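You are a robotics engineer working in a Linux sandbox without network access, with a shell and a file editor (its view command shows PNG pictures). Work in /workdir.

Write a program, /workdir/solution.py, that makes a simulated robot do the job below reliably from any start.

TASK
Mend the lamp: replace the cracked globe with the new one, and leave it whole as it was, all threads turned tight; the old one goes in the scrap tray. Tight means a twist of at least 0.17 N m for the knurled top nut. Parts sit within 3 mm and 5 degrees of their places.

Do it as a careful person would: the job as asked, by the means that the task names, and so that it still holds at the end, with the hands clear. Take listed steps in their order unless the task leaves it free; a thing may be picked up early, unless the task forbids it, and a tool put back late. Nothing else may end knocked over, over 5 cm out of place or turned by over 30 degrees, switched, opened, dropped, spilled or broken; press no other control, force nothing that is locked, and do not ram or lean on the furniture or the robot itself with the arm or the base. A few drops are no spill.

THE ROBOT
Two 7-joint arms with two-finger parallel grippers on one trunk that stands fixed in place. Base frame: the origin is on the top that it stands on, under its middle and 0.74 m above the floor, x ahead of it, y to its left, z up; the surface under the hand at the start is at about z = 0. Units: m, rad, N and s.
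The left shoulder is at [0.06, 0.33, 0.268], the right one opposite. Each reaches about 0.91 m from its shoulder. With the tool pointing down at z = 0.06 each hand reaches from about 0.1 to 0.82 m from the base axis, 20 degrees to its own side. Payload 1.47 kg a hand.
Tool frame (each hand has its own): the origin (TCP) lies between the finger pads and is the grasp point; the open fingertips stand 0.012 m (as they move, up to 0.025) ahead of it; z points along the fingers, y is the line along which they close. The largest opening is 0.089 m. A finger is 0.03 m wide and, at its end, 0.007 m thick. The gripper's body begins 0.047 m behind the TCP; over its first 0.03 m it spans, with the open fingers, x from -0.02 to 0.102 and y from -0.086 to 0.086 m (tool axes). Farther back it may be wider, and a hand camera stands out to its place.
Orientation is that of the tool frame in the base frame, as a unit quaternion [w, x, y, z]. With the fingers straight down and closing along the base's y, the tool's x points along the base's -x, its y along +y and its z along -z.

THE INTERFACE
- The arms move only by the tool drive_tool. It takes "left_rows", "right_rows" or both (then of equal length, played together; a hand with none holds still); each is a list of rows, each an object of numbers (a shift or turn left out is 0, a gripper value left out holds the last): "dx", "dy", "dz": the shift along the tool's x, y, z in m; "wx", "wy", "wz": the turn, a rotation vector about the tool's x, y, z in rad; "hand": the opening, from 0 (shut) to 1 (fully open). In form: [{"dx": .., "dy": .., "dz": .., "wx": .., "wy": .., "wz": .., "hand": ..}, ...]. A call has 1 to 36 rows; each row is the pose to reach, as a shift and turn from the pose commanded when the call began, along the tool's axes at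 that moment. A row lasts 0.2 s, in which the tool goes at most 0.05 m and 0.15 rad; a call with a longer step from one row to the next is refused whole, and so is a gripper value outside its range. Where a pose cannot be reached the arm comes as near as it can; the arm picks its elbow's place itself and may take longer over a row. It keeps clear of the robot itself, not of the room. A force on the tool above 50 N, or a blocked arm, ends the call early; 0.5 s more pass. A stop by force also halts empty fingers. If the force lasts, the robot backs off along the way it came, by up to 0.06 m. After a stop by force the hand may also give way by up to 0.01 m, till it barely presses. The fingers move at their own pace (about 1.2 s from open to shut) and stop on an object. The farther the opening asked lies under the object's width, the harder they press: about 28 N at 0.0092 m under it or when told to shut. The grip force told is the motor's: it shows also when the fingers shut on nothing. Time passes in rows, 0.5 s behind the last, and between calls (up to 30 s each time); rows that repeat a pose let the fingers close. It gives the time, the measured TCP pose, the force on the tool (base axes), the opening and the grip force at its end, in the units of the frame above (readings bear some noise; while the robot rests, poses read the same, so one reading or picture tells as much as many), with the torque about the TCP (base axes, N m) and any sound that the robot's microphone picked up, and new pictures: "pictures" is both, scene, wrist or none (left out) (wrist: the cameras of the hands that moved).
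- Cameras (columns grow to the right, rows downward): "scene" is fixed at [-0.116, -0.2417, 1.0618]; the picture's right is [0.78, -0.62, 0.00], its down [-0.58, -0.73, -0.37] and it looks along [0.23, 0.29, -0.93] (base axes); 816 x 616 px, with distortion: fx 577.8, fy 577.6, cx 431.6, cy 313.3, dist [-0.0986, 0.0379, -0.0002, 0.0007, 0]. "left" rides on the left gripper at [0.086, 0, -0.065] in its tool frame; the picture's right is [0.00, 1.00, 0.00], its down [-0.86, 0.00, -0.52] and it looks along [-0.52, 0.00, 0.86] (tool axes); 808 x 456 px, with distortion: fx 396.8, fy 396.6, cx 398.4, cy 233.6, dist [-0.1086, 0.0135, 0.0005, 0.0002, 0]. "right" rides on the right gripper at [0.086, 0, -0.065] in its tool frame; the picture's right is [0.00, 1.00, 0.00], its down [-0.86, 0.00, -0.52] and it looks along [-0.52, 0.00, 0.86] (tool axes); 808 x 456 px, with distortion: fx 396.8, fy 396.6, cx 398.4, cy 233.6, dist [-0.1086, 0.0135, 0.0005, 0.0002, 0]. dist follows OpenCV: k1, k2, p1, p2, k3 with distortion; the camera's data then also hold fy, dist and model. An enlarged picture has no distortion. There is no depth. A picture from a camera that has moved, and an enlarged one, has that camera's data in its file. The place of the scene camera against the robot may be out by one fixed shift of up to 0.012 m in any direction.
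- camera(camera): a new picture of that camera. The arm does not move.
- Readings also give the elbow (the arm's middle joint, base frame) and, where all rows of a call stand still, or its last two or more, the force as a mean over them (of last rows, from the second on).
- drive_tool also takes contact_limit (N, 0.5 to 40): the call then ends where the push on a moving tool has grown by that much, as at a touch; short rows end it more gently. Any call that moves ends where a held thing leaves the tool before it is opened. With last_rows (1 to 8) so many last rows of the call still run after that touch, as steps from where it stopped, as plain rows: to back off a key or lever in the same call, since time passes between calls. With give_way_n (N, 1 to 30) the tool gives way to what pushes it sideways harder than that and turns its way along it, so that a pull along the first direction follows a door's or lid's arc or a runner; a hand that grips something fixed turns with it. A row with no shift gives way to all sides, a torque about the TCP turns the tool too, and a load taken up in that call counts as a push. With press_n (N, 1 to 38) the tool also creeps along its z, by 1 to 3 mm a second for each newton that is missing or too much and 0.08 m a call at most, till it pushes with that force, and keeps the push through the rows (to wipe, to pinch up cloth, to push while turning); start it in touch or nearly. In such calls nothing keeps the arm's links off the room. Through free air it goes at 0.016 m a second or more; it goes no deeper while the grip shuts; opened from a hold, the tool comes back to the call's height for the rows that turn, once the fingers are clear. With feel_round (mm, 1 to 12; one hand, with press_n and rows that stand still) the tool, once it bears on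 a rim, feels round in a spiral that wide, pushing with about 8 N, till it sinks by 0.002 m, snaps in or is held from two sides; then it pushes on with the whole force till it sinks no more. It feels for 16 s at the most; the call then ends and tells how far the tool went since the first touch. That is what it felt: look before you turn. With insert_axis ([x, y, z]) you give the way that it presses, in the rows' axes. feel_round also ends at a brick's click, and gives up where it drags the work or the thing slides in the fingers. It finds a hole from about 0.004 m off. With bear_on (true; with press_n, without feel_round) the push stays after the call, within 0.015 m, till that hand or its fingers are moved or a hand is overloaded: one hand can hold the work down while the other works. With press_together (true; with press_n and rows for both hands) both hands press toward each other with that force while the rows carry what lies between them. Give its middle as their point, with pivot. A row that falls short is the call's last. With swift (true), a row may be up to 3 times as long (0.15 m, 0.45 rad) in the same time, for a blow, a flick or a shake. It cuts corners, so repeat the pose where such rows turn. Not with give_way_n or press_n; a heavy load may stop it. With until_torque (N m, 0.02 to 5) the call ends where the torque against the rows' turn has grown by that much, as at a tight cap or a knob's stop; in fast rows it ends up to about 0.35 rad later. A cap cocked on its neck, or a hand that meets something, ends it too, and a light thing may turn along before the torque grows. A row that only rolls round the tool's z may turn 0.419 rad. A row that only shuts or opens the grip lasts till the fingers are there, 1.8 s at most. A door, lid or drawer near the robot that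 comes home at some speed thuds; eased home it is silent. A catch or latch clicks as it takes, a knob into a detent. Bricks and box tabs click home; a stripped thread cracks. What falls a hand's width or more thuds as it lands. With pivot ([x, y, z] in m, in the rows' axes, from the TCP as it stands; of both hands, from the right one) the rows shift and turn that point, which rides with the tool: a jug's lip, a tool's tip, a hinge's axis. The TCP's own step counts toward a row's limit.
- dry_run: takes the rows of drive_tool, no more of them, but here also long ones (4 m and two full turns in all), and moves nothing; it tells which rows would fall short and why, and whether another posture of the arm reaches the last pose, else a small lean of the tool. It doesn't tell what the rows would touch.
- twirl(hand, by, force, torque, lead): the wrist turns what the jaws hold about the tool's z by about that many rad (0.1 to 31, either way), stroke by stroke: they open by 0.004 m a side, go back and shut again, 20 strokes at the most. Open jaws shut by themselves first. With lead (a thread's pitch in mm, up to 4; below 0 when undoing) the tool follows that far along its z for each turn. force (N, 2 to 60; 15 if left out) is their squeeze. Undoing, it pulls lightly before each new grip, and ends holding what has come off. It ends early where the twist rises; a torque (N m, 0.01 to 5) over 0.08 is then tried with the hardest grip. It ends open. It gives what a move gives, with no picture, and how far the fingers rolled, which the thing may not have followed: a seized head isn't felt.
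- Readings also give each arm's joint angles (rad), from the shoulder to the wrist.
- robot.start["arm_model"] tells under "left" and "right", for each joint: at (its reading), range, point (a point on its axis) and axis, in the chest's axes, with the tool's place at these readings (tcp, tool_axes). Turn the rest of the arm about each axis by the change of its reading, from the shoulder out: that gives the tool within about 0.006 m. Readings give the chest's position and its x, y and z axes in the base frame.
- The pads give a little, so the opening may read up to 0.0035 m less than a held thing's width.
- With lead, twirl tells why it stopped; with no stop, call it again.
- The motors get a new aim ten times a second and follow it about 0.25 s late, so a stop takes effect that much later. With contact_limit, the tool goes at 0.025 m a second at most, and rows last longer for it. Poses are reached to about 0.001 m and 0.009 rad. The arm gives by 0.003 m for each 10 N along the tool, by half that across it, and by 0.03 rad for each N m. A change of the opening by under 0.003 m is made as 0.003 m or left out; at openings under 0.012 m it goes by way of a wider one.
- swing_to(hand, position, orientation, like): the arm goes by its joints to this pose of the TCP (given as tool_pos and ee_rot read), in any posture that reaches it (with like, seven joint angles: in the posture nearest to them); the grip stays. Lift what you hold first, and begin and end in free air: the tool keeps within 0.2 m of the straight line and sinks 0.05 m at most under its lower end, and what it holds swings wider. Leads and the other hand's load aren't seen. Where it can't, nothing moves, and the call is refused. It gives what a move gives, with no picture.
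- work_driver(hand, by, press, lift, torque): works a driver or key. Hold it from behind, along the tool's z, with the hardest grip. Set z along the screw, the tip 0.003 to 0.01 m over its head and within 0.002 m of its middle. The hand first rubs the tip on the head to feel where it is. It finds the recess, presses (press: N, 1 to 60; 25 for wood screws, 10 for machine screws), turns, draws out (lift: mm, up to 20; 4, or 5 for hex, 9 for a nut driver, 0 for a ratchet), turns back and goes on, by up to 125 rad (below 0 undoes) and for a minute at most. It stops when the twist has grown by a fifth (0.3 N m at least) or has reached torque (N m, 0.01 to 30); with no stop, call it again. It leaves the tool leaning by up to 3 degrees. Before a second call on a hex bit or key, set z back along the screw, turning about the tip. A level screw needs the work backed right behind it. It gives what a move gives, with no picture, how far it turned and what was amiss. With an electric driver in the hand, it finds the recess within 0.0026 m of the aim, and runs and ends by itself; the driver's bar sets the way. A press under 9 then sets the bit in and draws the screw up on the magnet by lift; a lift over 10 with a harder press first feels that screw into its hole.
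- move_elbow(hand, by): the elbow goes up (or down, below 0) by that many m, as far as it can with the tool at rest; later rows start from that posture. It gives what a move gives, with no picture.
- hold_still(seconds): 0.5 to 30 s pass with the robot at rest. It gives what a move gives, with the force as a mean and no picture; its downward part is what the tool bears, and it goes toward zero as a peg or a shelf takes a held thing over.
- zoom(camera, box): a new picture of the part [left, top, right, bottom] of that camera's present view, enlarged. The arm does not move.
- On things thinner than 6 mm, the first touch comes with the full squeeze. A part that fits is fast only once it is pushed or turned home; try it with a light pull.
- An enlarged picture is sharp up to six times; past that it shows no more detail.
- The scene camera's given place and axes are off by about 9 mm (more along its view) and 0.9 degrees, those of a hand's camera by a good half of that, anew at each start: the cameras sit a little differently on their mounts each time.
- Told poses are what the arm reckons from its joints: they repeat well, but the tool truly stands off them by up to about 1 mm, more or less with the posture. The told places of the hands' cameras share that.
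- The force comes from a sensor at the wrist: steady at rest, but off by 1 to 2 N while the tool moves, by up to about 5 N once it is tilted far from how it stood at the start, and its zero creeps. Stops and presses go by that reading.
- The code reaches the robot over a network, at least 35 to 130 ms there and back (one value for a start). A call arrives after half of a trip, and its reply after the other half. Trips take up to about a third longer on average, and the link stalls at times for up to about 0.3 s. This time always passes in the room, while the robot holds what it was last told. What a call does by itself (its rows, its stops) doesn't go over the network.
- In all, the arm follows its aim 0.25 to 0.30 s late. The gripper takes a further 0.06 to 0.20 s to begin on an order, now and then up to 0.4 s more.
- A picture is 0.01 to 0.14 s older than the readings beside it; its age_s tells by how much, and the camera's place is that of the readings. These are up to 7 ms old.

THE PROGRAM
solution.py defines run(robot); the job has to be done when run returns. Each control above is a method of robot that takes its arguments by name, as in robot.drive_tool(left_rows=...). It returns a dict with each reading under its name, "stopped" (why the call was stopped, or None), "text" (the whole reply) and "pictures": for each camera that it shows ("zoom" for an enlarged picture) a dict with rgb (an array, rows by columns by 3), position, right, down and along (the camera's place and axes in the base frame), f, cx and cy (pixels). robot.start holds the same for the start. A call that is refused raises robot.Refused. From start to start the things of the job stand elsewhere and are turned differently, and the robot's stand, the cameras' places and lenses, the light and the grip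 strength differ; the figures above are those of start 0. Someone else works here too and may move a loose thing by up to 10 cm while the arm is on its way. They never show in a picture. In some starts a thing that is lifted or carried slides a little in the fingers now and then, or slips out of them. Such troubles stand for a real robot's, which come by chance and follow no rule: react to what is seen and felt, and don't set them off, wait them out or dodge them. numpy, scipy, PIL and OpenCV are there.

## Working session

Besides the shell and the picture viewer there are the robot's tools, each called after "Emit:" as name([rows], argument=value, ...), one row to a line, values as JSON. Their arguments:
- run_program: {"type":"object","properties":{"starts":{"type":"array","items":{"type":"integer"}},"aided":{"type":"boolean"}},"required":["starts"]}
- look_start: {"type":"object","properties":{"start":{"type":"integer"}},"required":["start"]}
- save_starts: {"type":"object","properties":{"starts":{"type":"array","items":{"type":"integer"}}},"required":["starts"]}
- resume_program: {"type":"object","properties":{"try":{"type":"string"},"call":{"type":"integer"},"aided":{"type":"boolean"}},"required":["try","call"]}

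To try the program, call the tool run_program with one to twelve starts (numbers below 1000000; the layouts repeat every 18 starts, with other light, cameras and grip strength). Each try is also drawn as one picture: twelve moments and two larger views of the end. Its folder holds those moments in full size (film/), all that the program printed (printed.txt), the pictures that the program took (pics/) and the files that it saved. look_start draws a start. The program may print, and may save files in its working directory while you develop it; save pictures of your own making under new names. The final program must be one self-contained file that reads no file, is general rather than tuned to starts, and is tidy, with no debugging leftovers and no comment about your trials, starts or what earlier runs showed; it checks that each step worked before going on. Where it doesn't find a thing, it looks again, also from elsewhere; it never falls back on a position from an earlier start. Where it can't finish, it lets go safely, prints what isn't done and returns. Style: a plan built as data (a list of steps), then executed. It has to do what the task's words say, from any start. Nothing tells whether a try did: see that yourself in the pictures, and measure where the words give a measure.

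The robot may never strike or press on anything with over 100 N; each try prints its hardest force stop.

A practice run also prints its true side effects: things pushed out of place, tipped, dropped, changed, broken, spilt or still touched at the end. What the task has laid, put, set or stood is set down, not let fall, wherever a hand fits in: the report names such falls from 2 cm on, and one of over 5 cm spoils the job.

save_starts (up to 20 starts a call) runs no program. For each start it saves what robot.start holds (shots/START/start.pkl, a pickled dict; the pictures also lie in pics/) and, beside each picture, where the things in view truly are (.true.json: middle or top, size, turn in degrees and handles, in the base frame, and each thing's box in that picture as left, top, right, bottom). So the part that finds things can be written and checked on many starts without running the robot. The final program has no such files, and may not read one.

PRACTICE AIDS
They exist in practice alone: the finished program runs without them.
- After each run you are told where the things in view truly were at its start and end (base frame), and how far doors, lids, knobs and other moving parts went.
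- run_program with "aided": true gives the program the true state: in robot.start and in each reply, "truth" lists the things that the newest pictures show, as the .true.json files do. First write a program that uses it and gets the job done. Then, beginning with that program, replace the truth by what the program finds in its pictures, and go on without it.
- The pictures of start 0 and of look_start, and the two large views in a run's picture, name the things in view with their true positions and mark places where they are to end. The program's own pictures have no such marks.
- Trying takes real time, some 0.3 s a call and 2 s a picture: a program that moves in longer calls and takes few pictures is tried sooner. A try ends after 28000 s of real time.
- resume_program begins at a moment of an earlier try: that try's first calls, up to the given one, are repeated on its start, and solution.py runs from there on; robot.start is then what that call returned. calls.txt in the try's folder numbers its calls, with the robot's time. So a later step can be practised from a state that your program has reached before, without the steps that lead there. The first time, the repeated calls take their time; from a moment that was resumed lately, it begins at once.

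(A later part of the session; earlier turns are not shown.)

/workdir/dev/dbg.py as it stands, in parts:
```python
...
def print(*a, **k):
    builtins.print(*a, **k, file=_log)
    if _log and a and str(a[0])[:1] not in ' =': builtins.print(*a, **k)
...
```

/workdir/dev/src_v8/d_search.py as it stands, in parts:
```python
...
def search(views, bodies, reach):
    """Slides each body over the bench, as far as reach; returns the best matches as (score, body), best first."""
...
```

```bash
cd /workdir; for f in runs/05[0-3]_*/log.txt; do python3 - $f <<'E'
import sys,re
L=open(sys.argv[1]).read().split('\n')
out=[];cur=None
for i,l in enumerate(L):
    if l.startswith('==== step'): step=int(l.split()[2])
    if l.startswith(' put_on_lamp'): cur=[step,0,[]]; out.append(cur); k=i
    if cur and l.startswith('    fit') and i-k<7: cur[2].append(l.split('found ')[1][:4]+(re.search(r' d(\[[^]]*\])',l)[1] if step==9 and 'nut' in l else ''))
    if cur and "'contact': 3.5" in l: cur[1]+=1
    if l.startswith('====') or l.startswith(' recover'): cur=None
print(sys.argv[1][5:18], [(s,n) for s,n,_ in out], [x for s,n,x in out if s==9][:1])
E
done; grep -n "mount\[" runs/053_start51/log.txt runs/052*/log.txt | cut -c1-220
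```

```text
050_start102/ [(6, 1), (7, 1), (8, 1), (9, 1)] [['0.86[-0.0 -0.4 0.0]', '0.76[-0.6 -0.6 0.6]', '0.84']]
050_start103/ [] []
050_start86/l [(6, 1), (7, 1), (8, 1), (9, 1)] [['0.34[-0.1 0.2 -0.6]', '0.90[-0.4 -0.6 -1.8]', '0.74']]
050_start88/l [(6, 1), (7, 1), (8, 1), (9, 1)] [['0.92[-0.1 0.3 -0.2]', '0.87[-0.7 0.3 0.4]', '0.86']]
050_start90/l [(6, 1), (7, 1), (8, 2), (9, 1)] [['0.85[-0.2 0.4 -0.5]', '0.80[-1.4 0.4 0.7]', '0.78']]
050_start91/l [(6, 1), (7, 1), (8, 1), (9, 1)] [['0.88[-0.2 0.0 -1.0]', '0.95[-0.3 0.1 -1.1]', '0.84']]
050_start95/l [(6, 1), (7, 3), (8, 1), (9, 2)] [['0.84[-0.0 -0.2 -0.1]', '0.86[1.5 -0.4 -2.2]', '0.81']]
050_start99/l [(6, 1), (7, 1), (8, 1), (9, 1)] [['0.86[-0.0 -0.1 0.1]', '0.97[-0.2 -0.3 0.2]', '0.86']]
052_start100/ [(6, 1), (7, 2), (8, 1), (9, 1)] [['0.86[-0.1 -0.7 -0.6]', '0.88[-0.2 -0.7 -0.6]', '0.75']]
052_start103/ [(6, 1), (7, 1), (8, 1), (9, 1)] [['0.89[0.0 0.4 0.3]', '0.87[-0.4 0.4 0.7]', '0.69']]
052_start106/ [(6, 1), (7, 1), (8, 1), (9, 1)] [['0.74[0.0 0.3 -0.1]', '0.95[0.9 0.4 -1.0]', '0.85']]
052_start107/ [] []
052_start113/ [(6, 1), (7, 1), (8, 1), (9, 1)] [['0.49[0.1 -0.7 0.4]', '0.86[1.1 -0.7 -0.8]', '0.69']]
052_start117/ [(6, 1), (7, 1), (8, 1), (9, 2)] [['0.61[0.2 0.2 0.7]', '0.80[0.8 0.1 0.2]', '0.69']]
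052_start120/ [(6, 1), (7, 1), (8, 1), (9, 1)] [['0.68[0.2 -0.8 0.7]', '0.81[-0.4 -0.8 1.7]', '0.81']]
052_start121/ [(6, 1), (7, 1), (8, 1), (9, 1)] [['0.54[0.2 0.1 0.4]', '0.71[1.2 0.3 -0.6]', '0.88']]
052_start138/ [(6, 1), (7, 1), (8, 1), (9, 1)] [['0.73[0.3 -0.4 1.0]', '0.84[0.4 -0.4 1.1]', '0.81']]
052_start139/ [(6, 1), (7, 1), (8, 1), (9, 1)] [['0.86[-0.1 0.3 -0.1]', '0.86[-0.5 0.3 0.4]', '0.84']]
052_start92/l [(6, 1), (7, 1), (8, 1), (9, 2)] [['0.53[0.1 -1.0 0.4]', '0.93[1.6 -1.0 -1.3]', '0.82']]
052_start93/l [(6, 1), (7, 5), (8, 1), (9, 1)] [['0.76[-0.2 0.1 -0.5]', '0.79[-0.5 0.2 -0.2]', '0.75']]
053_start50/l [(6, 1), (7, 1), (8, 1), (9, 2)] [['0.68[-0.1 -0.0 -0.2]', '0.85[-1.8 0.2 1.3]', '0.80']]
053_start51/l [(6, 1), (7, 1), (8, 1), (9, 16), (9, 16), (9, 13), (9, 16), (9, 1)] [['0.62[-0.1 -0.4 -0.3]', '0.92[0.9 -0.3 -2.0]', '0.63']]
053_start52/l [] []
053_start53/l [(6, 1), (7, 1), (8, 1), (9, 1)] [['0.78[-0.3 -0.4 -1.0]', '0.73[-1.1 -0.2 -0.3]', '0.73']]
053_start54/l [(6, 1), (7, 1), (8, 1), (9, 1)] [['0.64[-0.1 0.0 -0.4]', '0.90[-1.8 -0.3 1.1]', '0.58']]
053_start81/l [(6, 1), (7, 1)] []
053_start85/l [(6, 1), (7, 1), (8, 1), (9, 2)] [['0.69[-0.1 0.4 -0.1]', '0.95[1.0 0.5 -1.7]', '0.75']]
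runs/053_start51/log.txt:15:    fit lamp v[3, 4, 5] foot[438.8 -199.1 0.0] d[8.3 3.4 0.0] tilt[-0 0] found 0.88 mount[-4.3 2.0 4.2 -7.2 -5.1 -2.5]
runs/052_start100/log.txt:15:    fit lamp v[3, 4, 5] foot[130.6 -49.6 -0.0] d[-2.9 2.9 -0.0] tilt[-0 -0] found 0.90 mount[0.9 -1.6 -1.0 6.6 -1.2 -0.7]
runs/052_start103/log.txt:29:    fit lamp v[4, 5, 6] foot[220.3 -300.1 -0.0] d[4.3 5.9 -0.0] tilt[-0 -0] found 0.88 mount[0.2 3.2 -2.5 -12.0 -3.4 -2.1]
runs/052_start103/log.txt:271:    fit lamp v[19, 20, 21] foot[219.8 -300.0 0.0] d[0.4 -1.1 0.0] tilt[0 0] found 0.80 mount[-0.3 0.6 4.5 -3.6 -2.6 -1.6]
runs/052_start106/log.txt:15:    fit lamp v[3, 4, 5] foot[129.7 -50.1 -0.0] d[5.2 5.4 -0.0] tilt[0 -0] found 0.91 mount[1.1 1.6 -7.1 -5.1 1.6 -1.2]
runs/052_start106/log.txt:256:    fit lamp v[18, 19, 20] foot[128.5 -51.0 0.0] d[0.8 -1.0 0.0] tilt[0 -0] found 0.81 mount[-3.5 -1.4 4.2 -8.9 2.6 2.0]
runs/052_start107/log.txt:15:    fit lamp v[3, 4, 5] foot[129.9 -50.4 -0.0] d[2.4 5.1 -0.0] tilt[0 -0] found 0.90 mount[-1.5 -1.3 -0.8 -2.9 -0.7 1.5]
runs/052_start113/log.txt:17:    fit lamp v[3, 4, 5] foot[129.9 -149.6 0.0] d[5.4 -1.1 0.0] tilt[0 -0] found 0.93 mount[-0.7 1.5 3.2 -8.6 -1.6 0.7]
runs/052_start117/log.txt:15:    fit lamp v[3, 4, 5] foot[420.7 300.3 0.0] d[8.2 4.8 0.0] tilt[-0 -0] found 0.87 mount[-2.6 4.8 8.3 -1.4 0.1 1.0]
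runs/052_start120/log.txt:20:    fit lamp v[3, 4, 5] foot[70.5 149.8 0.0] d[-6.0 -1.7 0.0] tilt[0 -0] found 0.90 mount[0.6 -0.2 8.0 -4.0 -5.2 -2.9]
runs/052_start121/log.txt:18:    fit lamp v[3, 4, 5] foot[220.0 -299.6 -0.0] d[-3.5 1.9 -0.0] tilt[0 0] found 0.89 mount[0.3 2.9 -10.8 -9.2 2.4 1.6]
runs/052_start121/log.txt:259:    fit lamp v[18, 19, 20] foot[218.4 -301.5 -0.0] d[4.4 -1.8 -0.0] tilt[0 -0] found 0.83 mount[-2.2 2.3 -6.5 4.4 1.6 1.2]
runs/052_start138/log.txt:17:    fit lamp v[3, 4, 5] foot[70.2 149.8 0.0] d[-3.3 -4.7 0.0] tilt[0 -0] found 0.87 mount[2.0 2.6 6.6 -4.6 9.8 5.5]
runs/052_start139/log.txt:25:    fit lamp v[3, 4, 5] foot[220.1 -300.5 -0.0] d[-3.4 -5.0 -0.0] tilt[-0 0] found 0.86 mount[-0.4 4.5 -6.4 2.7 2.9 2.9]
runs/052_start139/log.txt:286:    fit lamp v[18, 19, 20] foot[221.0 -304.6 0.0] d[3.3 -3.5 0.0] tilt[0 -0] found 0.71 mount[-0.1 -2.7 5.6 6.5 -1.2 -0.7]
runs/052_start92/log.txt:16:    fit lamp v[3, 4, 5] foot[438.4 -197.0 -0.0] d[10.9 -15.5 -0.0] tilt[0 -0] found 0.89 mount[5.7 -4.7 -5.8 -7.3 10.4 4.5]
runs/052_start93/log.txt:15:    fit lamp v[3, 4, 5] foot[130.0 -49.8 -0.0] d[2.5 2.7 -0.0] tilt[0 0] found 0.92 mount[4.1 5.0 -5.3 11.4 4.3 3.0]
```

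```bash
cd /workdir; cat src/c_vision.py; awk '/^  #150 /{p=1} /^  #176 /{p=0} p' runs/053_start51/log.txt | sed 's/ q\[[^]]*\]//' | cut -c1-330
```

```text
# ---------------------------------------------------------------- pictures

def colour_maps(rgb):
    """For each colour of the job, how surely each pixel has it (0 to 1), judged against the bench's wood."""
    red, green, blue = np.log(cv2.GaussianBlur(rgb, (0, 0), 0.8) + 4).transpose(2, 0, 1)
    a, b = red - green, blue - green
    wood = np.array([0.125, -0.17, np.log(110)])
    for spread in (0.09, 0.06, 0.06):
        near = (np.hypot(a - wood[0], b - wood[1]) < spread) & (green > np.log(55))
        if near.mean() > 0.02:
            wood = np.array([np.median(x[near]) for x in (a, b, green)])
    a, b, light = a - wood[0], b - wood[1], green - wood[2]
    cool, tint = 0.8 * b - 0.6 * a, 0.8 * a + 0.6 * b
    tint = cv2.GaussianBlur(tint.astype(np.float32), (0, 0), 0.8)
    grey = ramp(abs(tint + 0.01), 0.08, 0.04)
    maps = {
        WOOD: ramp(cool - 0.08 * light, 0.11, 0.07) * ramp(cool, -0.30, -0.20) * ramp(abs(tint), 0.06, 0.035),
        GREEN: ramp(tint, -0.10, -0.18) * ramp(cool, 0.10, 0.18),
        BRASS: ramp(tint, -0.03, -0.055) * ramp(abs(tint + 0.03 - 0.43 * cool), 0.10, 0.06) * ramp(cool, 0.05, 0.0),
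        SLATE: grey * ramp(cool, 0.14, 0.20) * ramp(light, -1.9, -1.5) * ramp(light, 0.25, 0.05),
        GLASS: ramp(abs(tint + 0.2 * cool), 0.032, 0.016) * ramp(cool, 0.06, 0.11) * ramp(light, 0.06, 0.16),
        AMBER: ramp(cool, -0.04, -0.12) * ramp(light, -0.1, -0.3) * ramp(tint, 0.08, 0.04),
        BLUE: grey * ramp(cool, 0.22, 0.27) * ramp(cool, 0.46, 0.40),
        STEEL: grey * ramp(cool, 0.08, 0.14) * ramp(light, -0.2, 0.1),
    }
    return {colour: share.astype(np.float32) for colour, share in maps.items()}


class View:
    """A picture freed of distortion, with the camera's place and a mask of where the room shows in it."""

    def __init__(self, picture, mount=None):
        rgb = np.asarray(picture['rgb'], np.float32)
        lens = np.array([[picture['f'], 0, picture['cx']], [0, picture.get('fy', picture['f']), picture['cy']],
                         [0, 0, 1.0]])
        self.size = (rgb.shape[1] + 60, rgb.shape[0] + 30)
        self.f, self.centre = picture['f'], np.array([picture['cx'] + 30, picture['cy'] + 15])
        plain = np.array([[self.f, 0, self.centre[0]], [0, self.f, self.centre[1]], [0, 0, 1.0]])
        dist = np.array(picture.get('dist', [0] * 5), float)
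        source = cv2.initUndistortRectifyMap(lens, dist, None, plain, self.size, cv2.CV_32FC1)
        inside = cv2.remap(np.ones(rgb.shape[:2], np.uint8), *source, cv2.INTER_NEAREST)
        self.clear, self.roomy = cv2.erode(inside, np.ones((5, 5), np.uint8)), np.ones_like(inside)
        rgb = np.maximum(cv2.remap(rgb, *source, cv2.INTER_CUBIC), 0)
        self.colours, self.tones = colour_maps(rgb), np.sqrt(rgb + 4)
        self.told_eye = np.array(picture['position'], float)
        told_axes = np.array([picture[key] for key in ('right', 'down', 'along')], float).T
        self.told_axes = Rotation.from_matrix(told_axes).as_matrix()
        self.remount(mount)

    def remount(self, mount):
        """Corrects the told place by a shift and a turn in the camera's axes, if these are known."""
        self.doubt, mount = (0.02, np.zeros(6)) if mount is None else (0.004, mount)
        self.eye = self.told_eye + self.told_axes @ mount[:3]
        self.axes = self.told_axes @ turned(mount[3:])

    def depth(self, points):
        return (points - self.eye) @ self.axes[:, 2]

    def pixels(self, points):
        local = (points - self.eye) @ self.axes
        return self.centre + self.f * local[..., :2] / np.maximum(local[..., 2:], 0.01)

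    def place(self, pixels, height):
        """Where the rays through these pixels come to that height."""
        flat = (np.asarray(pixels, float) - self.centre) / self.f
        way = np.concatenate([flat, np.ones(flat.shape[:-1] + (1,))], -1) @ self.axes.T
        return self.eye + way * (height - self.eye[2]) / np.minimum(way[..., 2:], -1e-3)

    def sample(self, image, pixels):
        flat = np.clip(pixels, -9, 3000).astype(np.float32).reshape(-1, pixels.shape[-2], 2)
        return cv2.remap(image, flat, None, cv2.INTER_LINEAR).reshape(pixels.shape[:-1] + image.shape[2:])

    def fill(self, image, points, value, corner=0, zoom=1):
        pixels = (np.clip(self.pixels(points), -9000, 9000) - corner) * zoom
        cv2.fillConvexPoly(image, cv2.convexHull(np.round(pixels * 8).astype(np.int32)), int(value), shift=3)

    def cover_balls(self, centres, radii, within=np.inf):
        """Marks where the robot shows; only what is nearer than within hides the things looked for."""
        for centre, radius, depth in zip(centres, radii, self.depth(centres)):
            if depth > radius:
                outline = centre + radius * CIRCLE @ frame_of(unit(centre - self.eye))[:, :2].T
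                self.fill(self.clear if depth < within else self.roomy, outline, 0)

    def cover_body(self, body):
        for _, points in body.patches():
            self.fill(self.clear, points + 0.005 * unit(points - body.middle), 0)

    def cover_fingers(self, tcp, axes, width, margin):
        tip, inner = fingertip(width) + margin, width / 2 - margin / 2
        finger = [(inner, tip), (inner + 0.009 + margin, tip), (inner + 0.015 + margin, tip - 0.016),
                  (inner + 0.024 + margin, tip - 0.05), (inner, tip - 0.05)]
        lever = [(inner + 0.004, tip - 0.042), (inner + 0.026 + margin, tip - 0.034), (0.086, -0.05), (0.012, -0.05)]
        for side, corners in itertools.product((-1, 1), (finger, lever)):
            points = [(x * (0.015 + margin), side * y, z) for x in (-1, 1) for y, z in corners]
            self.fill(self.clear, tcp + np.array(points) @ axes.T, 0)


def edge_offsets(view, body, others, reach):
    """Follows the body's lines in the view: their points, normals in the picture, offsets there, and weights."""
    points, tangents, outward, colours = body.edges(view.eye)
    pixels = view.pixels(points)
    keep = view.sample(view.clear, pixels[None])[0] > 0
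    for other in [body] + others:
        keep[keep] = ~other.hides(points[keep], view.eye)
    points, pixels, colours = points[keep], pixels[keep], colours[keep]
    if len(points) == 0:
        return points, pixels, np.zeros(0), np.zeros(0)
    along = unit(view.pixels(points + 1e-4 * tangents[keep]) - pixels + 1e-9)
    normal = along[:, ::-1] * [1, -1]
    normal *= np.sign(np.sum(normal * (view.pixels(points + 0.01 * outward[keep]) - pixels), 1, keepdims=True) + 1e-9)
    step = max(0.5, reach / 12)
    run = np.arange(-20, 21) * step
    grid = pixels[:, None, None] + normal[:, None, None] * run[:, None, None] \
        + along[:, None, None] * np.array([-1.5, 0, 1.5])[:, None]
    if reach > 3:
        share = np.zeros(grid.shape[:2])
        for colour in set(colours):
            share[colours == colour] = view.sample(view.colours[colour], grid[colours == colour]).mean(2)
        strength = ndimage.correlate1d(share, np.r_[np.ones(6), 0, -np.ones(6)] / 6, axis=1)
    else:
        tones = view.sample(view.tones, grid).mean(2)
        slope = ndimage.gaussian_filter1d(tones, 1.5, axis=1, order=1) / step
        hue = slope - slope.mean(2, keepdims=True)
        strength = np.sqrt(np.sum(slope ** 2 + 8 * hue ** 2, 2)) / 1.5
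    usable = ndimage.minimum_filter1d(view.sample(view.clear, grid).min(2), 5, axis=1)
    best = 1 + np.argmax((strength * usable * np.exp(-0.5 * (run / reach) ** 2))[:, 1:-1], 1)
    low, top, high = (strength[np.arange(len(best)), best + k] for k in (-1, 0, 1))
    offset = run[best] + step * np.clip((high - low) / (2 * np.maximum(2 * top - low - high, 1e-6)), -1, 1)
    return points, normal, offset, ramp(top, 0.15, 0.6) * usable[np.arange(len(best)), best]


def fit(views, body, slack, others=(), reaches=(8, 5, 2.5, 2, 1.5), mount=None, axes=np.eye(3)):
    """Fits a body's lines to the views; slack says how far it may shift along and turn about the axes.
    With a mount, that is fitted too. Returns the body, the mount and the share of its lines that were found."""
    prior = np.r_[np.maximum(slack, 1e-6), np.array([0.007] * 3 + [0.008] * 3) * (1e-5 if mount is None else 1),
                  np.full(3 * len(views), 0.0004 if len(views) > 1 else 1e-6)]
    state = np.zeros(len(prior))
    if mount is not None:
        state[6:12] = mount
    for reach in reaches:
        rows, offsets, weights = [], [], []
        for k, view in enumerate(views):
            if mount is not None:
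                view.remount(state[6:12])
            posed = body.moved(axes @ (state[:3] + state[12 + 3 * k:15 + 3 * k]), axes @ state[3:6])
            points, normal, offset, weight = edge_offsets(view, posed, list(others), reach)
            local = (points - view.eye) @ view.axes
            pull = view.f / local[:, 2:] * np.c_[normal, -np.sum(normal * local[:, :2], 1) / local[:, 2]]
            row = np.zeros((len(points), len(prior)))
            row[:, :3] = row[:, 12 + 3 * k:15 + 3 * k] = pull @ view.axes.T @ axes
            row[:, 3:6] = np.cross((points - posed.middle) @ axes, row[:, :3])
            row[:, 6:9], row[:, 9:12] = -pull, np.cross(pull, local)
            rows.append(row), offsets.append(offset), weights.append(weight)
        rows, offsets, weights = (np.concatenate(x) for x in (rows, offsets, weights))
        change = np.zeros(len(prior))
        for scale in np.array([1.0, 0.6, 0.4, 0.3, 0.3]) * reach:
            trust = weights / (1 + ((offsets - rows @ change) / scale) ** 2) ** 2 / (1.5 + scale) ** 2
            change = np.linalg.solve(rows.T * trust @ rows + np.diag(prior ** -2.0),
                                     rows.T * trust @ offsets - state / prior ** 2)
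        state += change
    found = np.sum((weights > 0.3) & (abs(offsets - rows @ change) < 1.0)) / max(len(offsets), 25)
    return body.moved(axes @ state[:3], axes @ state[3:6]), state[6:12], found
  #150 t237 r rows2 wz0.00  p[438.1 -199.0 341.1] e[-0.1 0.1 1.1] r[-0 -3 2] w0.0/19 F[0.2 0.4 0.3] T0.00 STOP stopped in row 2 (right hand): the held thing left the tool; the commanded pose is now the measured one <nut [437 -199 230] y-168 t0>
unscrew the top nut and set it aside: the top nut is not in the fingers
 recover
  #151 t238 r rows1 wz0.00  p[438.1 -199.0 340.9] e[0.0 0.0 -0.2] r[0 0 0] w45.2/0 F[0.1 0.2 0.2] T-0.01
 travel right cost 1.6
  #152 t243 r swing  p[438.2 -199.2 339.7] e[-0.0 -0.1 -0.3] r[-2 -2 -2] w44.8/0 F[0.3 0.3 0.5] T0.00
  #153 camera {'camera': 'right'}
    fit nut v[11] foot[436.3 -199.8 216.0] d[-1.9 -0.6 2.0] tilt[-0 0] found 0.61
 take right cost 0.0 top nut
 travel right cost 0.0
  #154 t246 r swing  p[438.3 -199.0 340.0] e[0.1 0.1 0.0] r[-2 -2 2] w45.2/0 F[0.5 0.4 0.4] T0.00
  #155 camera {'camera': 'right'}
    fit lamp v[12] foot[437.7 -200.5 0.0] d[-0.6 -1.3 -0.0] tilt[0 -0] found 0.77
  #156 t248 r rows2 wz0.00  p[437.5 -200.1 273.0] e[-0.2 0.4 0.2] r[-2 0 2] w45.2/0 F[0.4 0.3 0.4] T-0.01
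  #157 camera {'camera': 'right'}
    fit lamp v[13] foot[437.6 -200.5 0.0] d[-0.1 -0.0 -0.0] tilt[0 -0] found 0.69
  #158 t250 r rows5 wz0.00 {'contact': 5} p[437.7 -200.2 247.6] e[0.1 0.3 -0.3] r[-2 0 2] w45.2/0 F[0.1 0.4 0.5] T0.00
 unscrew right
  #159 t251 r rows1 wz0.00  p[437.8 -199.7 247.7] e[0.2 0.8 -0.2] r[-2 -2 2] w23.2/28 F[0.8 2.8 1.0] T0.00 <shade [437 -200 179] y137 t0> <cowl [437 -200 207] y137 t0> <old [437 -200 134] y137 t0>
  #160 t252 r rows10 wz0.00 {'contact': np.float64(7.5)} p[437.0 -200.4 248.0] e[-0.6 0.1 -11.7] r[-4 0 0] w23.2/28 F[-1.6 0.8 0.6] T0.00 STOP stopped in row 4 (right hand): the force on the tool changed by as much as was asked; the commanded pose now lies on the row's line, as far along as t <tank [436 -200 112] y137 t0>
  #161 t253 r rows1 wz0.00  p[437.5 -200.3 248.1] e[-0.1 0.2 0.4] r[-4 2 -0] w23.2/28 F[-2.1 0.2 0.6] T-0.01
  #162 t254 r rows1 wz0.00  p[437.5 -200.3 248.1] e[-0.1 0.2 0.4] r[-4 2 -0] w23.2/28 F[-2.1 0.2 0.7] T-0.01
  #163 t256 r rows4 wz-1.57 {'until_t': 0.1} p[438.2 -200.4 247.7] e[0.6 0.1 -0.8] r[1 -2 -615] w23.2/28 F[1.6 0.2 0.6] T0.00 STOP stopped in row 3 (right hand): the torque grew by the amount asked; the commanded pose is now the measured one <tank [438 -200 112] y-164 t0>
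  #164 t257 r rows10 wz0.00 {'contact': np.float64(7.3)} p[437.5 -200.6 247.6] e[-0.7 -0.2 -12.1] r[-1 2 -0] w23.2/29 F[-1.0 -0.4 0.4] T0.01 STOP stopped in row 4 (right hand): the force on the tool changed by as much as was asked; the commanded pose now lies on the row's line, as far along as t <nut [437 -201 230] y-114 t0>
  #165 t258 r rows1 wz0.00  p[437.5 -200.6 247.6] e[-0.7 -0.2 -0.1] r[-1 2 -0] w23.2/28 F[-1.0 -0.3 0.5] T0.01
  #166 t259 r rows1 wz0.00  p[438.0 -200.4 247.7] e[-0.2 0.0 0.0] r[1 3 0] w34.4/0 F[0.5 0.5 0.5] T0.01
  #167 t260 r rows3 wz0.96  p[437.7 -199.7 247.6] e[-0.5 0.7 -0.3] r[1 2 -8] w34.4/0 F[0.4 0.2 0.4] T0.01
  #168 t262 r rows1 wz0.00  p[437.5 -200.2 248.6] e[-0.7 0.2 0.7] r[-1 2 2] w24.0/28 F[-0.1 -2.3 1.1] T0.01
  #169 t263 r rows4 wz-1.57 {'until_t': 0.1} p[437.2 -199.8 248.1] e[-1.0 0.6 -0.5] r[1 3 -343] w23.2/28 F[-1.6 1.1 0.8] T0.01 STOP stopped in row 4 (right hand): the torque grew by the amount asked; the commanded pose is now the measured one <tank [437 -200 112] y-95 t0>
  #170 t265 r rows11 wz0.00 {'contact': np.float64(7.4)} p[437.0 -200.0 248.2] e[-0.2 -0.2 -11.9] r[-1 -3 -3] w23.2/28 F[-1.6 0.5 0.5] T-0.02 STOP stopped in row 5 (right hand): the force on the tool changed by as much as was asked; the commanded pose now lies on the row's line, as far along as t
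  #171 t265 r rows1 wz0.00  p[437.7 -200.1 248.2] e[0.5 -0.3 0.1] r[0 -0 -0] w23.2/28 F[-2.2 0.1 0.4] T-0.02
  #172 t267 r rows1 wz0.00  p[437.8 -200.1 248.2] e[0.6 -0.3 0.1] r[0 -0 -0] w34.4/0 F[0.2 0.4 0.5] T0.00
  #173 t268 r rows4 wz1.23  p[437.6 -200.1 247.8] e[0.4 -0.3 -0.1] r[2 1 -5] w34.4/0 F[0.3 0.4 0.6] T0.00
  #174 t269 r rows1 wz0.00  p[437.6 -200.6 247.8] e[0.4 -0.8 -0.1] r[0 1 -5] w24.8/27 F[0.4 -0.8 0.5] T0.00
  #175 t271 r rows4 wz-1.57 {'until_t': 0.1} p[437.3 -199.5 248.5] e[0.1 0.3 -0.1] r[1 -1 0] w24.8/28 F[-0.4 0.5 0.3] T0.00
```

```bash
cd /workdir; awk '/^  #132 /{p=1} /^  #151 /{p=0} /^  #175 /{p=1} /^  #184 /{p=0} p' runs/053_start51/log.txt | sed 's/ q\[[^]]*\]//; s/STOP stopped in \(row [0-9]*\).*\(torque grew\|force on the tool\|left the tool\)[^<]*/STOP \1 \2 /' | cut -c1-330; grep -o "<tank[^>]*>" runs/053_start51/log.txt | head -20; grep -n INJECT runs/053_start51/log.txt; cat runs/053_start51/*.txt | grep -i -A12 "side effect" | head -40; ls runs/053_start51 | grep -v "^view"
```

```text
  #132 t211 r rows1 wz0.00  p[437.7 -198.8 246.6] e[-0.5 0.3 1.7] r[3 -3 10] w34.4/0 F[0.5 0.4 0.2] T0.00
  #133 t212 r rows4 wz1.58  p[437.7 -199.0 247.4] e[-0.5 0.1 0.5] r[2 -4 -4] w34.4/0 F[0.5 0.3 0.1] T0.00
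  #134 t213 r rows1 wz0.00  p[437.7 -199.0 247.3] e[-0.5 0.1 0.4] r[-0 -4 -2] w24.0/28 F[0.3 0.2 0.3] T-0.03
  #135 t215 r rows4 wz-1.57  p[437.6 -198.8 247.5] e[-0.6 0.3 2.3] r[3 -0 7] w24.4/28 F[-1.7 -0.4 4.2] T-0.03
  #136 t216 r rows1 wz0.00  p[437.5 -198.8 247.5] e[-0.7 0.3 2.3] r[4 1 11] w35.2/0 F[0.6 0.2 0.4] T0.00
  #137 t217 r rows4 wz1.58  p[437.5 -199.2 247.0] e[-0.7 -0.1 -0.2] r[2 -0 -7] w35.2/0 F[0.4 0.5 0.2] T0.00
  #138 t218 r rows1 wz-0.03  p[438.6 -198.8 247.4] e[0.4 0.3 0.2] r[2 -2 5] w35.2/0 F[0.5 0.3 0.4] T0.00
  #139 t220 r rows1 wz0.00  p[438.5 -199.2 247.3] e[0.3 -0.1 0.1] r[2 -0 5] w24.4/28 F[0.1 -1.5 0.4] T-0.03
  #140 t221 r rows4 wz-1.57  p[437.8 -198.2 247.4] e[-0.4 0.9 2.0] r[0 -0 17] w24.0/28 F[-2.6 1.6 4.3] T-0.03
  #141 t223 r rows1 wz0.00  p[437.7 -198.2 247.4] e[-0.5 0.9 2.0] r[-2 -1 19] w35.2/0 F[0.3 0.4 0.2] T0.00
  #142 t224 r rows4 wz1.58  p[439.1 -199.1 248.2] e[0.9 0.0 0.8] r[0 -0 7] w35.2/0 F[0.4 0.5 0.2] T0.00
  #143 t225 r rows1 wz0.00  p[439.1 -199.1 248.2] e[0.9 0.0 0.8] r[0 -0 5] w24.0/28 F[0.1 -0.1 0.1] T-0.03
  #144 t227 r rows4 wz-1.57  p[438.1 -198.1 248.6] e[-0.1 1.0 2.9] r[0 3 13] w24.0/28 F[-1.5 2.4 4.3] T-0.03 <nut [438 -199 230] y96 t0>
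  #145 t228 r rows1 wz0.00  p[437.7 -197.7 248.4] e[-0.5 1.4 2.7] r[2 1 18] w35.2/0 F[0.6 0.1 0.4] T0.00
  #146 t230 r rows4 wz1.58  p[438.4 -199.4 248.1] e[0.2 -0.3 0.4] r[-2 0 3] w35.2/0 F[0.4 0.2 0.5] T0.00
  #147 t231 r rows1 wz0.00  p[438.5 -199.4 248.1] e[0.3 -0.3 0.4] r[0 -0 3] w23.6/28 F[0.4 0.8 0.4] T-0.03
  #148 t233 r rows4 wz-1.57 {'until_t': 0.1} p[437.8 -199.0 248.7] e[-0.4 0.1 0.3] r[3 -0 5] w23.2/27 F[-0.3 2.3 0.2] T0.00
  #149 t235 r rows11 wz0.00 {'contact': np.float64(7.1)} p[438.4 -198.8 261.3] e[0.2 0.3 0.6] r[-0 -3 2] w23.2/28 F[0.4 0.4 -0.4] T0.00 <nut [438 -199 242] y-170 t0>
  #150 t237 r rows2 wz0.00  p[438.1 -199.0 341.1] e[-0.1 0.1 1.1] r[-0 -3 2] w0.0/19 F[0.2 0.4 0.3] T0.00 STOP row 2 left the tool <nut [437 -199 230] y-168 t0>
unscrew the top nut and set it aside: the top nut is not in the fingers
 recover
  #175 t271 r rows4 wz-1.57 {'until_t': 0.1} p[437.3 -199.5 248.5] e[0.1 0.3 -0.1] r[1 -1 0] w24.8/28 F[-0.4 0.5 0.3] T0.00
  #176 t273 r rows10 wz0.00 {'contact': np.float64(7.15)} p[438.1 -200.2 261.1] e[0.9 -0.4 0.6] r[1 -1 -7] w24.8/28 F[0.3 0.5 0.0] T0.00 <nut [438 -201 243] y36 t0>
  #177 t274 r rows2 wz0.00  p[437.2 -200.4 339.3] e[-0.0 -0.6 -0.7] r[-0 0 -7] w24.8/28 F[0.5 0.5 -0.6] T-0.01 <nut [437 -201 321] y36 t0>
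 set_aside 
 travel right cost 11.1
INJECT drop of top nut near [550 -223 390]
  #178 t304 r rows4 wz0.34  p[550.6 -224.0 389.2] e[0.6 -0.9 -0.5] r[-3 -6 -2] w31.2/0 F[0.1 0.6 0.7] T0.00 <nut [534 -220 10] y25 t0> heard: thud
  #179 t306 r rows1 wz0.00  p[550.5 -224.0 389.5] e[-0.1 0.0 0.3] r[0 0 0] w0.0/22 F[0.4 0.2 0.5] T0.00
unscrew the top nut and set it aside: the top nut is not in the fingers
 recover
  #180 t307 r rows1 wz0.00  p[550.5 -224.0 389.5] e[-0.1 0.0 0.3] r[0 0 0] w45.2/0 F[0.1 0.5 0.5] T0.00
 retrieve top nut bench
 locate top nut
 travel right cost 3.0
  #181 t311 r swing  p[550.1 -351.3 290.4] e[-0.4 -0.3 0.4] r[4 4 0] w45.2/0 F[0.4 0.5 0.7] T0.01 like[-0.04 0.04 -0.00 1.82 0.00 1.29 1.53]
  #182 zoom {'camera': 'right', 'box': [269, 138, 539, 318]}
 travel right cost 15.4
 go_round left 
  #183 t313 l swing  p[52.0 50.8 550.0] e[0.2 0.5 0.0] r[-1 -4 -2] w88.8/0 F[0.4 -0.1 0.0] T0.01
<tank [437 -198 112] y137 t0>
<tank [436 -200 112] y137 t0>
<tank [438 -200 112] y-164 t0>
<tank [437 -200 112] y-95 t0>
<tank [435 -201 112] y-85 t0>
<tank [432 -201 112] y-85 t0>
<tank [432 -203 116] y-85 t0>
<tank [433 -202 119] y-85 t0>
<tank [433 -202 112] y-85 t0>
<tank [433 -203 114] y-85 t0>
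<tank [430 -203 119] y-85 t0>
<tank [430 -203 112] y-85 t0>
<tank [430 -202 116] y-85 t0>
<tank [431 -201 119] y-85 t0>
<tank [431 -202 112] y-85 t0>
<tank [431 -201 115] y-85 t0>
<tank [432 -204 119] y-85 t0>
<tank [433 -204 112] y-85 t0>
<tank [432 -204 116] y-85 t0>
<tank [431 -204 118] y-85 t0>
218:INJECT drop of top nut near [550 -223 390]
311:INJECT drop of shade near [437 -201 293]
388:INJECT drop of new globe near [399 -124 342]
604:INJECT drop of shade near [275 -135 173]
682:INJECT drop of cowl near [425 -389 262]
737:INJECT drop of top nut near [394 -16 223]
calls.txt
film
film.png
log.txt
pics
printed.txt
solution.py
state_10_call868.pkl
state_11_call971.pkl
state_12_call1011.pkl
state_1_call7.pkl
state_2_call43.pkl
state_3_call211.pkl
state_4_call226.pkl
state_5_call254.pkl
state_6_call270.pkl
state_7_call401.pkl
state_8_call440.pkl
state_9_call471.pkl
```

```bash
cd /workdir; for f in runs/04[5-9]_*/log.txt runs/05[0-3]_*/log.txt; do echo -n "${f:5:13} "; grep -o "<tank[^>]*>" $f | sed 's/.* y\(-*[0-9]*\) .*/\1/' | uniq | tr '\n' ' ' | cut -c1-120; echo; done | grep -v '^$'
```

```text
045_start72/l 
045_start73/l 138 
045_start77/l 3 79 
045_start81/l 
045_start84/l 90 
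045_start85/l 
046_start77/l 
048_start1007 
048_start1047 -90 -88 -86 -84 
048_start1060 -90 -91 
048_start60/l 137 
049_start72/l 
049_start73/l 136 133 131 
049_start77/l -92 -93 -95 -98 
049_start81/l 92 
049_start84/l 90 91 89 
049_start85/l 
050_start102/ 90 88 
050_start103/ 
050_start86/l 137 135 133 
050_start88/l -90 -88 -90 -92 -94 
050_start90/l -87 -89 -90 -94 -97 -98 
050_start91/l 137 138 136 
050_start95/l -90 -92 
050_start99/l 92 91 
052_start100/ -90 -87 -84 -83 -82 -84 -86 
052_start103/ 92 94 
052_start106/ -90 -89 -91 -94 -95 -97 
052_start107/ 
052_start113/ -89 
052_start117/ 90 92 94 95 93 91 89 88 86 82 80 
052_start120/ 90 89 88 86 
052_start121/ 90 93 98 97 95 
052_start138/ 90 92 94 
052_start139/ 92 90 
052_start92/l 135 137 139 136 
052_start93/l -90 -91 -93 -95 -100 
053_start50/l 135 137 134 130 128 
053_start51/l 137 -164 -95 -85 -84 -83 -86 -85 -5 -6 -9 -11 -13 
053_start52/l -90 -88 
053_start53/l -90 -91 -93 
053_start54/l -90 -88 -90 -92 -93 -96 
053_start81/l 92 94 
053_start85/l 92 91 88 86 85 83 79 
```

```bash
cd /workdir; grep -n "tank.*y-5 " runs/053_start51/log.txt | cut -c1-30; awk '/^  #852 /{p=1} /^  #885 /{p=0} p' runs/053_start51/log.txt | sed 's/ q\[[^]]*\]//; s/STOP stopped in \(row [0-9]*\).*\(torque grew\|force on the tool\|left the tool\)[^<]*/STOP \1 \2 /; s/<\(new\|shade\|cowl\)[^>]*>//g' | cut -c1-260; grep -n -B8 -A8 "tank.* 119\]" runs/053_start51/log.txt | head -24 | sed 's/ q\[[^]]*\]//; s/STOP stopped in \(row [0-9]*\).*\(torque grew\|force on the tool\|left the tool\)[^<]*/STOP \1 \2 /; s/<\(new\|shade\|cowl\)[^>]*>//g' | cut -c1-260
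```

```text
1295:  #855 t1412 r rows4 wz-1
  #852 t1409 r rows11 wz-0.00 {'contact': np.float64(8.25)} p[433.0 -204.8 247.7] e[-0.5 -0.6 -12.2] r[4 -0 2] w24.8/28 F[-1.4 0.6 2.2] T0.00 STOP row 5 force on the tool 
  #853 t1410 r rows1 wz0.00  p[432.9 -204.8 247.7] e[-0.6 -0.6 -0.2] r[4 -0 2] w24.8/28 F[-0.9 0.3 2.2] T-0.01
  #854 t1411 r rows1 wz0.00  p[432.9 -204.8 247.7] e[-0.6 -0.6 -0.2] r[4 -0 2] w24.8/28 F[-0.6 0.3 2.2] T0.00
  #855 t1412 r rows4 wz-1.57 {'until_t': 0.1} p[433.3 -204.3 248.1] e[-0.2 -0.1 -0.6] r[2 1 -1] w24.8/27 F[-1.1 0.6 0.0] T0.00 <tank [433 -203 112] y-5 t0>
  #856 t1415 r rows10 wz0.00 {'contact': np.float64(7.0)} p[433.2 -204.3 261.0] e[-0.3 -0.1 0.9] r[3 -0 -1] w24.8/28 F[0.3 1.2 1.5] T0.00  <nut [433 -203 243] y40 t0>
  #857 t1416 r rows2 wz-0.00  p[433.3 -204.6 339.9] e[-0.2 -0.4 -0.1] r[2 1 -1] w24.8/28 F[0.3 1.0 1.4] T0.00 <nut [433 -203 322] y40 t0>
 travel right cost 0.7
  #858 t1419 r swing  p[433.4 -204.4 339.9] e[-0.1 -0.2 -0.1] r[4 0 1] w24.8/28 F[0.4 1.4 1.5] T0.01
 put_on_lamp right
  #859 t1420 r rows2 wz0.00  p[428.3 -215.4 272.6] e[0.1 -0.4 0.3] r[3 -1 1] w24.8/28 F[0.6 1.2 1.6] T0.00 <nut [428 -214 254] y23 t0>
  #860 camera {'camera': 'right'}
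    fit nut v[165] foot[428.6 -215.4 244.8] d[0.0 0.3 0.0] tilt[-1 -3] found 0.76
    fit nut v[165] foot[428.7 -215.2 245.5] d[0.5 0.3 -0.7] tilt[10 18] found 0.83
    fit lamp v[165] foot[432.5 -205.1 0.0] d[-1.1 -1.0 -0.0] tilt[0 0] found 0.79
  #861 t1421 r rows1 wz0.00  p[432.3 -204.5 271.7] e[0.1 0.5 -0.6] r[2 1 3] w24.8/28 F[0.6 1.4 1.5] T0.01 <nut [432 -203 253] y23 t0>
  #862 t1422 r rows3 wz0.00 {'contact': 5} p[432.1 -204.8 257.6] e[-0.1 0.2 0.3] r[2 1 3] w24.8/28 F[0.3 1.3 1.7] T0.01 <nut [432 -204 239] y23 t0>
  #863 t1424 r rows10 wz0.00 {'contact': 3.5} p[432.8 -204.2 247.9] e[0.6 0.8 10.0] r[4 0 3] w24.8/28 F[1.7 1.9 2.1] T0.00 STOP row 7 force on the tool <nut [433 -203 230] y23 t0>
  #864 t1427 r rows8 wz1.57 {'press_n': 4, 'until_t': 0.08} p[432.5 -204.5 247.8] e[0.3 0.5 -0.1] r[1 -2 -7] w24.8/27 F[0.0 3.9 4.3] T0.04   <nut [433 -205 229] y-67 t0>
  #865 t1429 r rows13 wz-0.00 {'contact': np.float64(9.15)} p[432.2 -205.3 248.8] e[-0.0 -0.3 -11.0] r[1 -2 4] w24.8/28 F[0.6 1.3 -7.3] T0.00 STOP row 9 force on the tool  <tank [433 -205 113] y-6 t0>
  #866 t1430 r rows1 wz0.00  p[432.0 -205.4 248.2] e[-0.2 -0.4 0.4] r[1 -4 0] w24.8/28 F[0.7 1.4 -6.2] T0.01
  #867 t1432 r rows1 wz0.00  p[433.0 -205.1 247.5] e[0.8 -0.1 -0.3] r[1 -4 0] w45.2/0 F[0.5 1.3 2.1] T0.00
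  #868 t1434 r rows3 wz0.00  p[431.8 -206.0 342.3] e[-0.4 -1.0 2.3] r[-0 -2 0] w45.2/0 F[0.4 1.5 1.9] T0.01
==== step 10 run the top nut down at call 868
 travel right cost 1.4
  #869 t1438 r swing  p[432.0 -205.3 340.1] e[-0.5 -0.2 0.1] r[1 -2 -0] w45.2/0 F[0.2 1.2 2.0] T0.00
  #870 camera {'camera': 'right'}
    fit lamp v[166] foot[433.7 -206.9 0.0] d[1.2 -1.8 -0.0] tilt[-0 0] found 0.76
  #871 t1439 r rows2 wz0.00  p[433.4 -206.2 279.4] e[-0.3 0.7 -0.4] r[-2 -1 -3] w45.2/0 F[0.4 1.2 2.1] T0.01
  #872 camera {'camera': 'right'}
    fit lamp v[167] foot[433.3 -206.8 0.0] d[-0.4 0.1 0.0] tilt[-0 0] found 0.59
  #873 t1441 r rows7 wz0.00 {'contact': 5} p[433.0 -206.9 247.2] e[-0.3 -0.1 -0.4] r[1 -2 -3] w45.2/0 F[0.4 1.2 2.0] T0.01
  #874 t1443 r rows1 wz0.00  p[432.8 -206.4 247.1] e[-0.5 0.4 -0.5] r[1 -2 -0] w23.2/28 F[-1.0 3.4 2.1] T0.02
  #875 t1444 r rows4 wz1.57 {'until_t': 0.06} p[434.9 -207.0 247.0] e[1.6 -0.2 1.6] r[2 -5 -6] w23.2/28 F[2.8 3.1 4.1] T0.04    <nut [436 -208 229] y-159 t0> <tank [436 -207 113] y-9 t0>
  #876 t1445 r rows1 wz0.00  p[433.3 -206.8 245.3] e[0.0 0.0 -0.1] r[1 2 -2] w34.4/0 F[0.3 1.3 2.1] T0.01
  #877 t1447 r rows4 wz-1.58  p[433.2 -207.1 247.0] e[-0.1 -0.3 -0.4] r[-4 -1 4] w34.4/0 F[0.2 1.2 2.2] T-0.01
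  #878 t1448 r rows1 wz0.00  p[434.2 -208.0 247.4] e[0.9 -1.2 0.0] r[-3 -3 -0] w23.2/28 F[2.0 -0.5 2.7] T0.00 <nut [436 -206 229] y-159 t0>
  #879 t1450 r rows4 wz1.57 {'until_t': 0.06} p[434.6 -205.6 247.3] e[1.3 1.2 2.2] r[1 -3 -0] w23.2/28 F[3.1 3.3 4.8] T0.03
  #880 t1451 r rows1 wz0.00  p[432.7 -206.8 245.3] e[-0.6 0.0 0.2] r[1 -3 -0] w34.4/0 F[0.3 1.3 2.1] T0.01
  #881 t1453 r rows4 wz-1.57  p[432.7 -207.0 247.3] e[-0.6 -0.2 0.2] r[3 -1 -0] w34.4/0 F[0.3 1.4 2.0] T0.01
  #882 t1454 r rows1 wz0.00  p[433.9 -207.9 248.0] e[0.6 -1.1 0.9] r[3 -3 -2] w23.2/28 F[2.1 -0.5 2.7] T0.01 
  #883 t1456 r rows4 wz1.57 {'until_t': 0.06} p[434.6 -205.2 247.4] e[1.3 1.6 2.5] r[2 -5 0] w23.2/28 F[3.2 3.4 5.7] T0.05
  #884 t1457 r rows1 wz0.00  p[434.7 -205.1 247.3] e[1.4 1.7 2.4] r[2 -5 -4] w34.4/0 F[0.2 1.3 2.1] T0.02
921-  #599 t1097 r rows1 wz-0.00  p[434.2 -204.0 271.1] e[-0.1 -0.1 -0.3] r[-3 -4 -1] w23.2/28 F[0.6 1.3 1.4] T0.03 <nut [433 -203 252] y-26 t1>
922-  #600 t1099 r rows4 wz-0.00 {'contact': 5} p[434.6 -204.2 256.5] e[0.3 -0.3 0.1] r[-3 -4 -1] w23.2/28 F[0.5 1.3 1.5] T0.03 <nut [434 -203 234] y-26 t0>
923-  #601 t1100 r rows10 wz-0.00 {'contact': 3.5} p[434.4 -203.4 255.6] e[0.1 0.5 18.6] r[-3 0 -1] w23.2/28 F[-0.2 1.6 2.2] T0.03 STOP row 3 force on the tool 
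924-  #602 t1102 r rows9 wz0.00 {'press_n': 6} p[433.4 -202.8 252.3] e[-0.9 1.1 -3.3] r[-3 -0 0] w23.2/28 F[-2.2 2.5 6.0] T0.01 <nut [432 -202 230] y-26 t0>
925-  #603 t1103 r rows1 wz-0.00  p[433.5 -204.1 255.5] e[-0.8 -0.2 -1.8] r[-2 2 0] w23.2/28 F[0.6 1.2 -7.5] T0.02    <nut [432 -203 233] y-26 t0> <tank [432 -203 116] y-85 t0>
926-  #604 camera {'camera': 'right'}
927-    fit nut v[113] foot[430.7 -202.1 227.1] d[0.4 0.1 1.5] tilt[2 2] found 0.74
928-    fit nut v[113] foot[430.9 -202.4 226.7] d[0.2 0.2 1.9] tilt[-9 15] found 0.89
929:  #605 t1104 r rows1 wz0.00 {'contact': 5} p[433.9 -203.4 258.6] e[-0.6 0.9 0.3] r[-2 2 0] w23.2/28 F[0.6 1.1 -7.4] T0.03    <nut [433 -202 236] y-26 t0> <tank [433 -202 119] y-85 t0>
930-  #606 t1106 r rows10 wz-0.00 {'contact': 3.5} p[433.9 -203.5 252.3] e[-0.6 0.8 13.4] r[-2 2 0] w23.2/28 F[0.1 1.3 -5.9] T0.02 STOP row 9 force on the tool    <nut [433 -202 230] y-26 t0> <tank [433 -202 112] y-85 t0>
931-  #607 t1109 r rows9 wz0.00 {'press_n': 6} p[434.4 -204.2 255.9] e[-0.1 0.1 3.6] r[-1 -1 0] w23.2/27 F[0.6 1.2 1.5] T0.02 <nut [433 -203 233] y-26 t0>
932-  #608 t1110 r rows1 wz-0.00  p[434.5 -204.1 261.6] e[0.0 0.2 0.7] r[-1 -1 0] w23.2/28 F[0.7 1.4 1.3] T0.02 <nut [433 -203 239] y-26 t0>
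933-  #609 camera {'camera': 'right'}
934-    fit nut v[114] foot[432.1 -202.2 232.6] d[0.0 0.1 0.2] tilt[-12 14] found 0.82
935-    fit nut v[114] foot[432.6 -202.6 231.9] d[-0.6 0.2 0.9] tilt[-21 24] found 0.82
936-  #610 t1110 r rows1 wz0.00 {'contact': 5} p[435.2 -203.5 258.2] e[-0.8 1.0 -0.3] r[-1 -1 0] w23.2/28 F[0.5 1.1 1.5] T0.03 <nut [434 -203 235] y-26 t0>
937-  #611 t1112 r rows10 wz0.00 {'contact': 3.5} p[434.5 -203.7 252.4] e[-1.5 0.8 13.3] r[-1 4 0] w23.2/28 F[-0.5 1.5 -3.9] T0.04 STOP row 4 force on the tool <nut [433 -202 230] y-26 t0>
938-  #612 t1114 r rows9 wz0.00 {'press_n': 6} p[436.3 -203.4 252.5] e[0.3 1.1 0.1] r[-2 -3 0] w23.2/28 F[-3.3 0.9 6.6] T0.01   <nut [435 -202 230] y-26 t0>
939-  #613 t1115 r rows1 wz0.00  p[434.9 -204.0 253.8] e[-1.1 0.5 -3.7] r[-3 -0 0] w23.2/28 F[0.4 1.3 -7.4] T0.02   <tank [433 -203 114] y-85 t0>
940-  #614 camera {'camera': 'right'}
941-    fit nut v[115] foot[432.6 -202.2 225.1] d[-0.1 0.1 -0.3] tilt[-11 16] found 0.82
942-    fit nut v[115] foot[432.7 -202.3 225.0] d[-0.2 0.1 -0.2] tilt[-14 19] found 0.87
943:  #615 t1116 r rows2 wz0.00 {'contact': 5} p[432.1 -204.1 258.9] e[-0.5 0.3 0.7] r[-3 -0 0] w23.2/28 F[0.6 1.3 -7.3] T0.03    <nut [431 -203 236] y-26 t0> <tank [430 -203 119] y-85 t0>
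944-  #616 t1119 r rows10 wz0.00 {'contact': 3.5} p[431.4 -203.6 252.4] e[-1.2 0.8 13.6] r[-3 -0 0] w23.2/28 F[0.2 1.2 -6.1] T0.02 STOP row 9 force on the tool    <nut [430 -202 230] y-26 t0> <tank [430 -203 112] y-85 t0>
```

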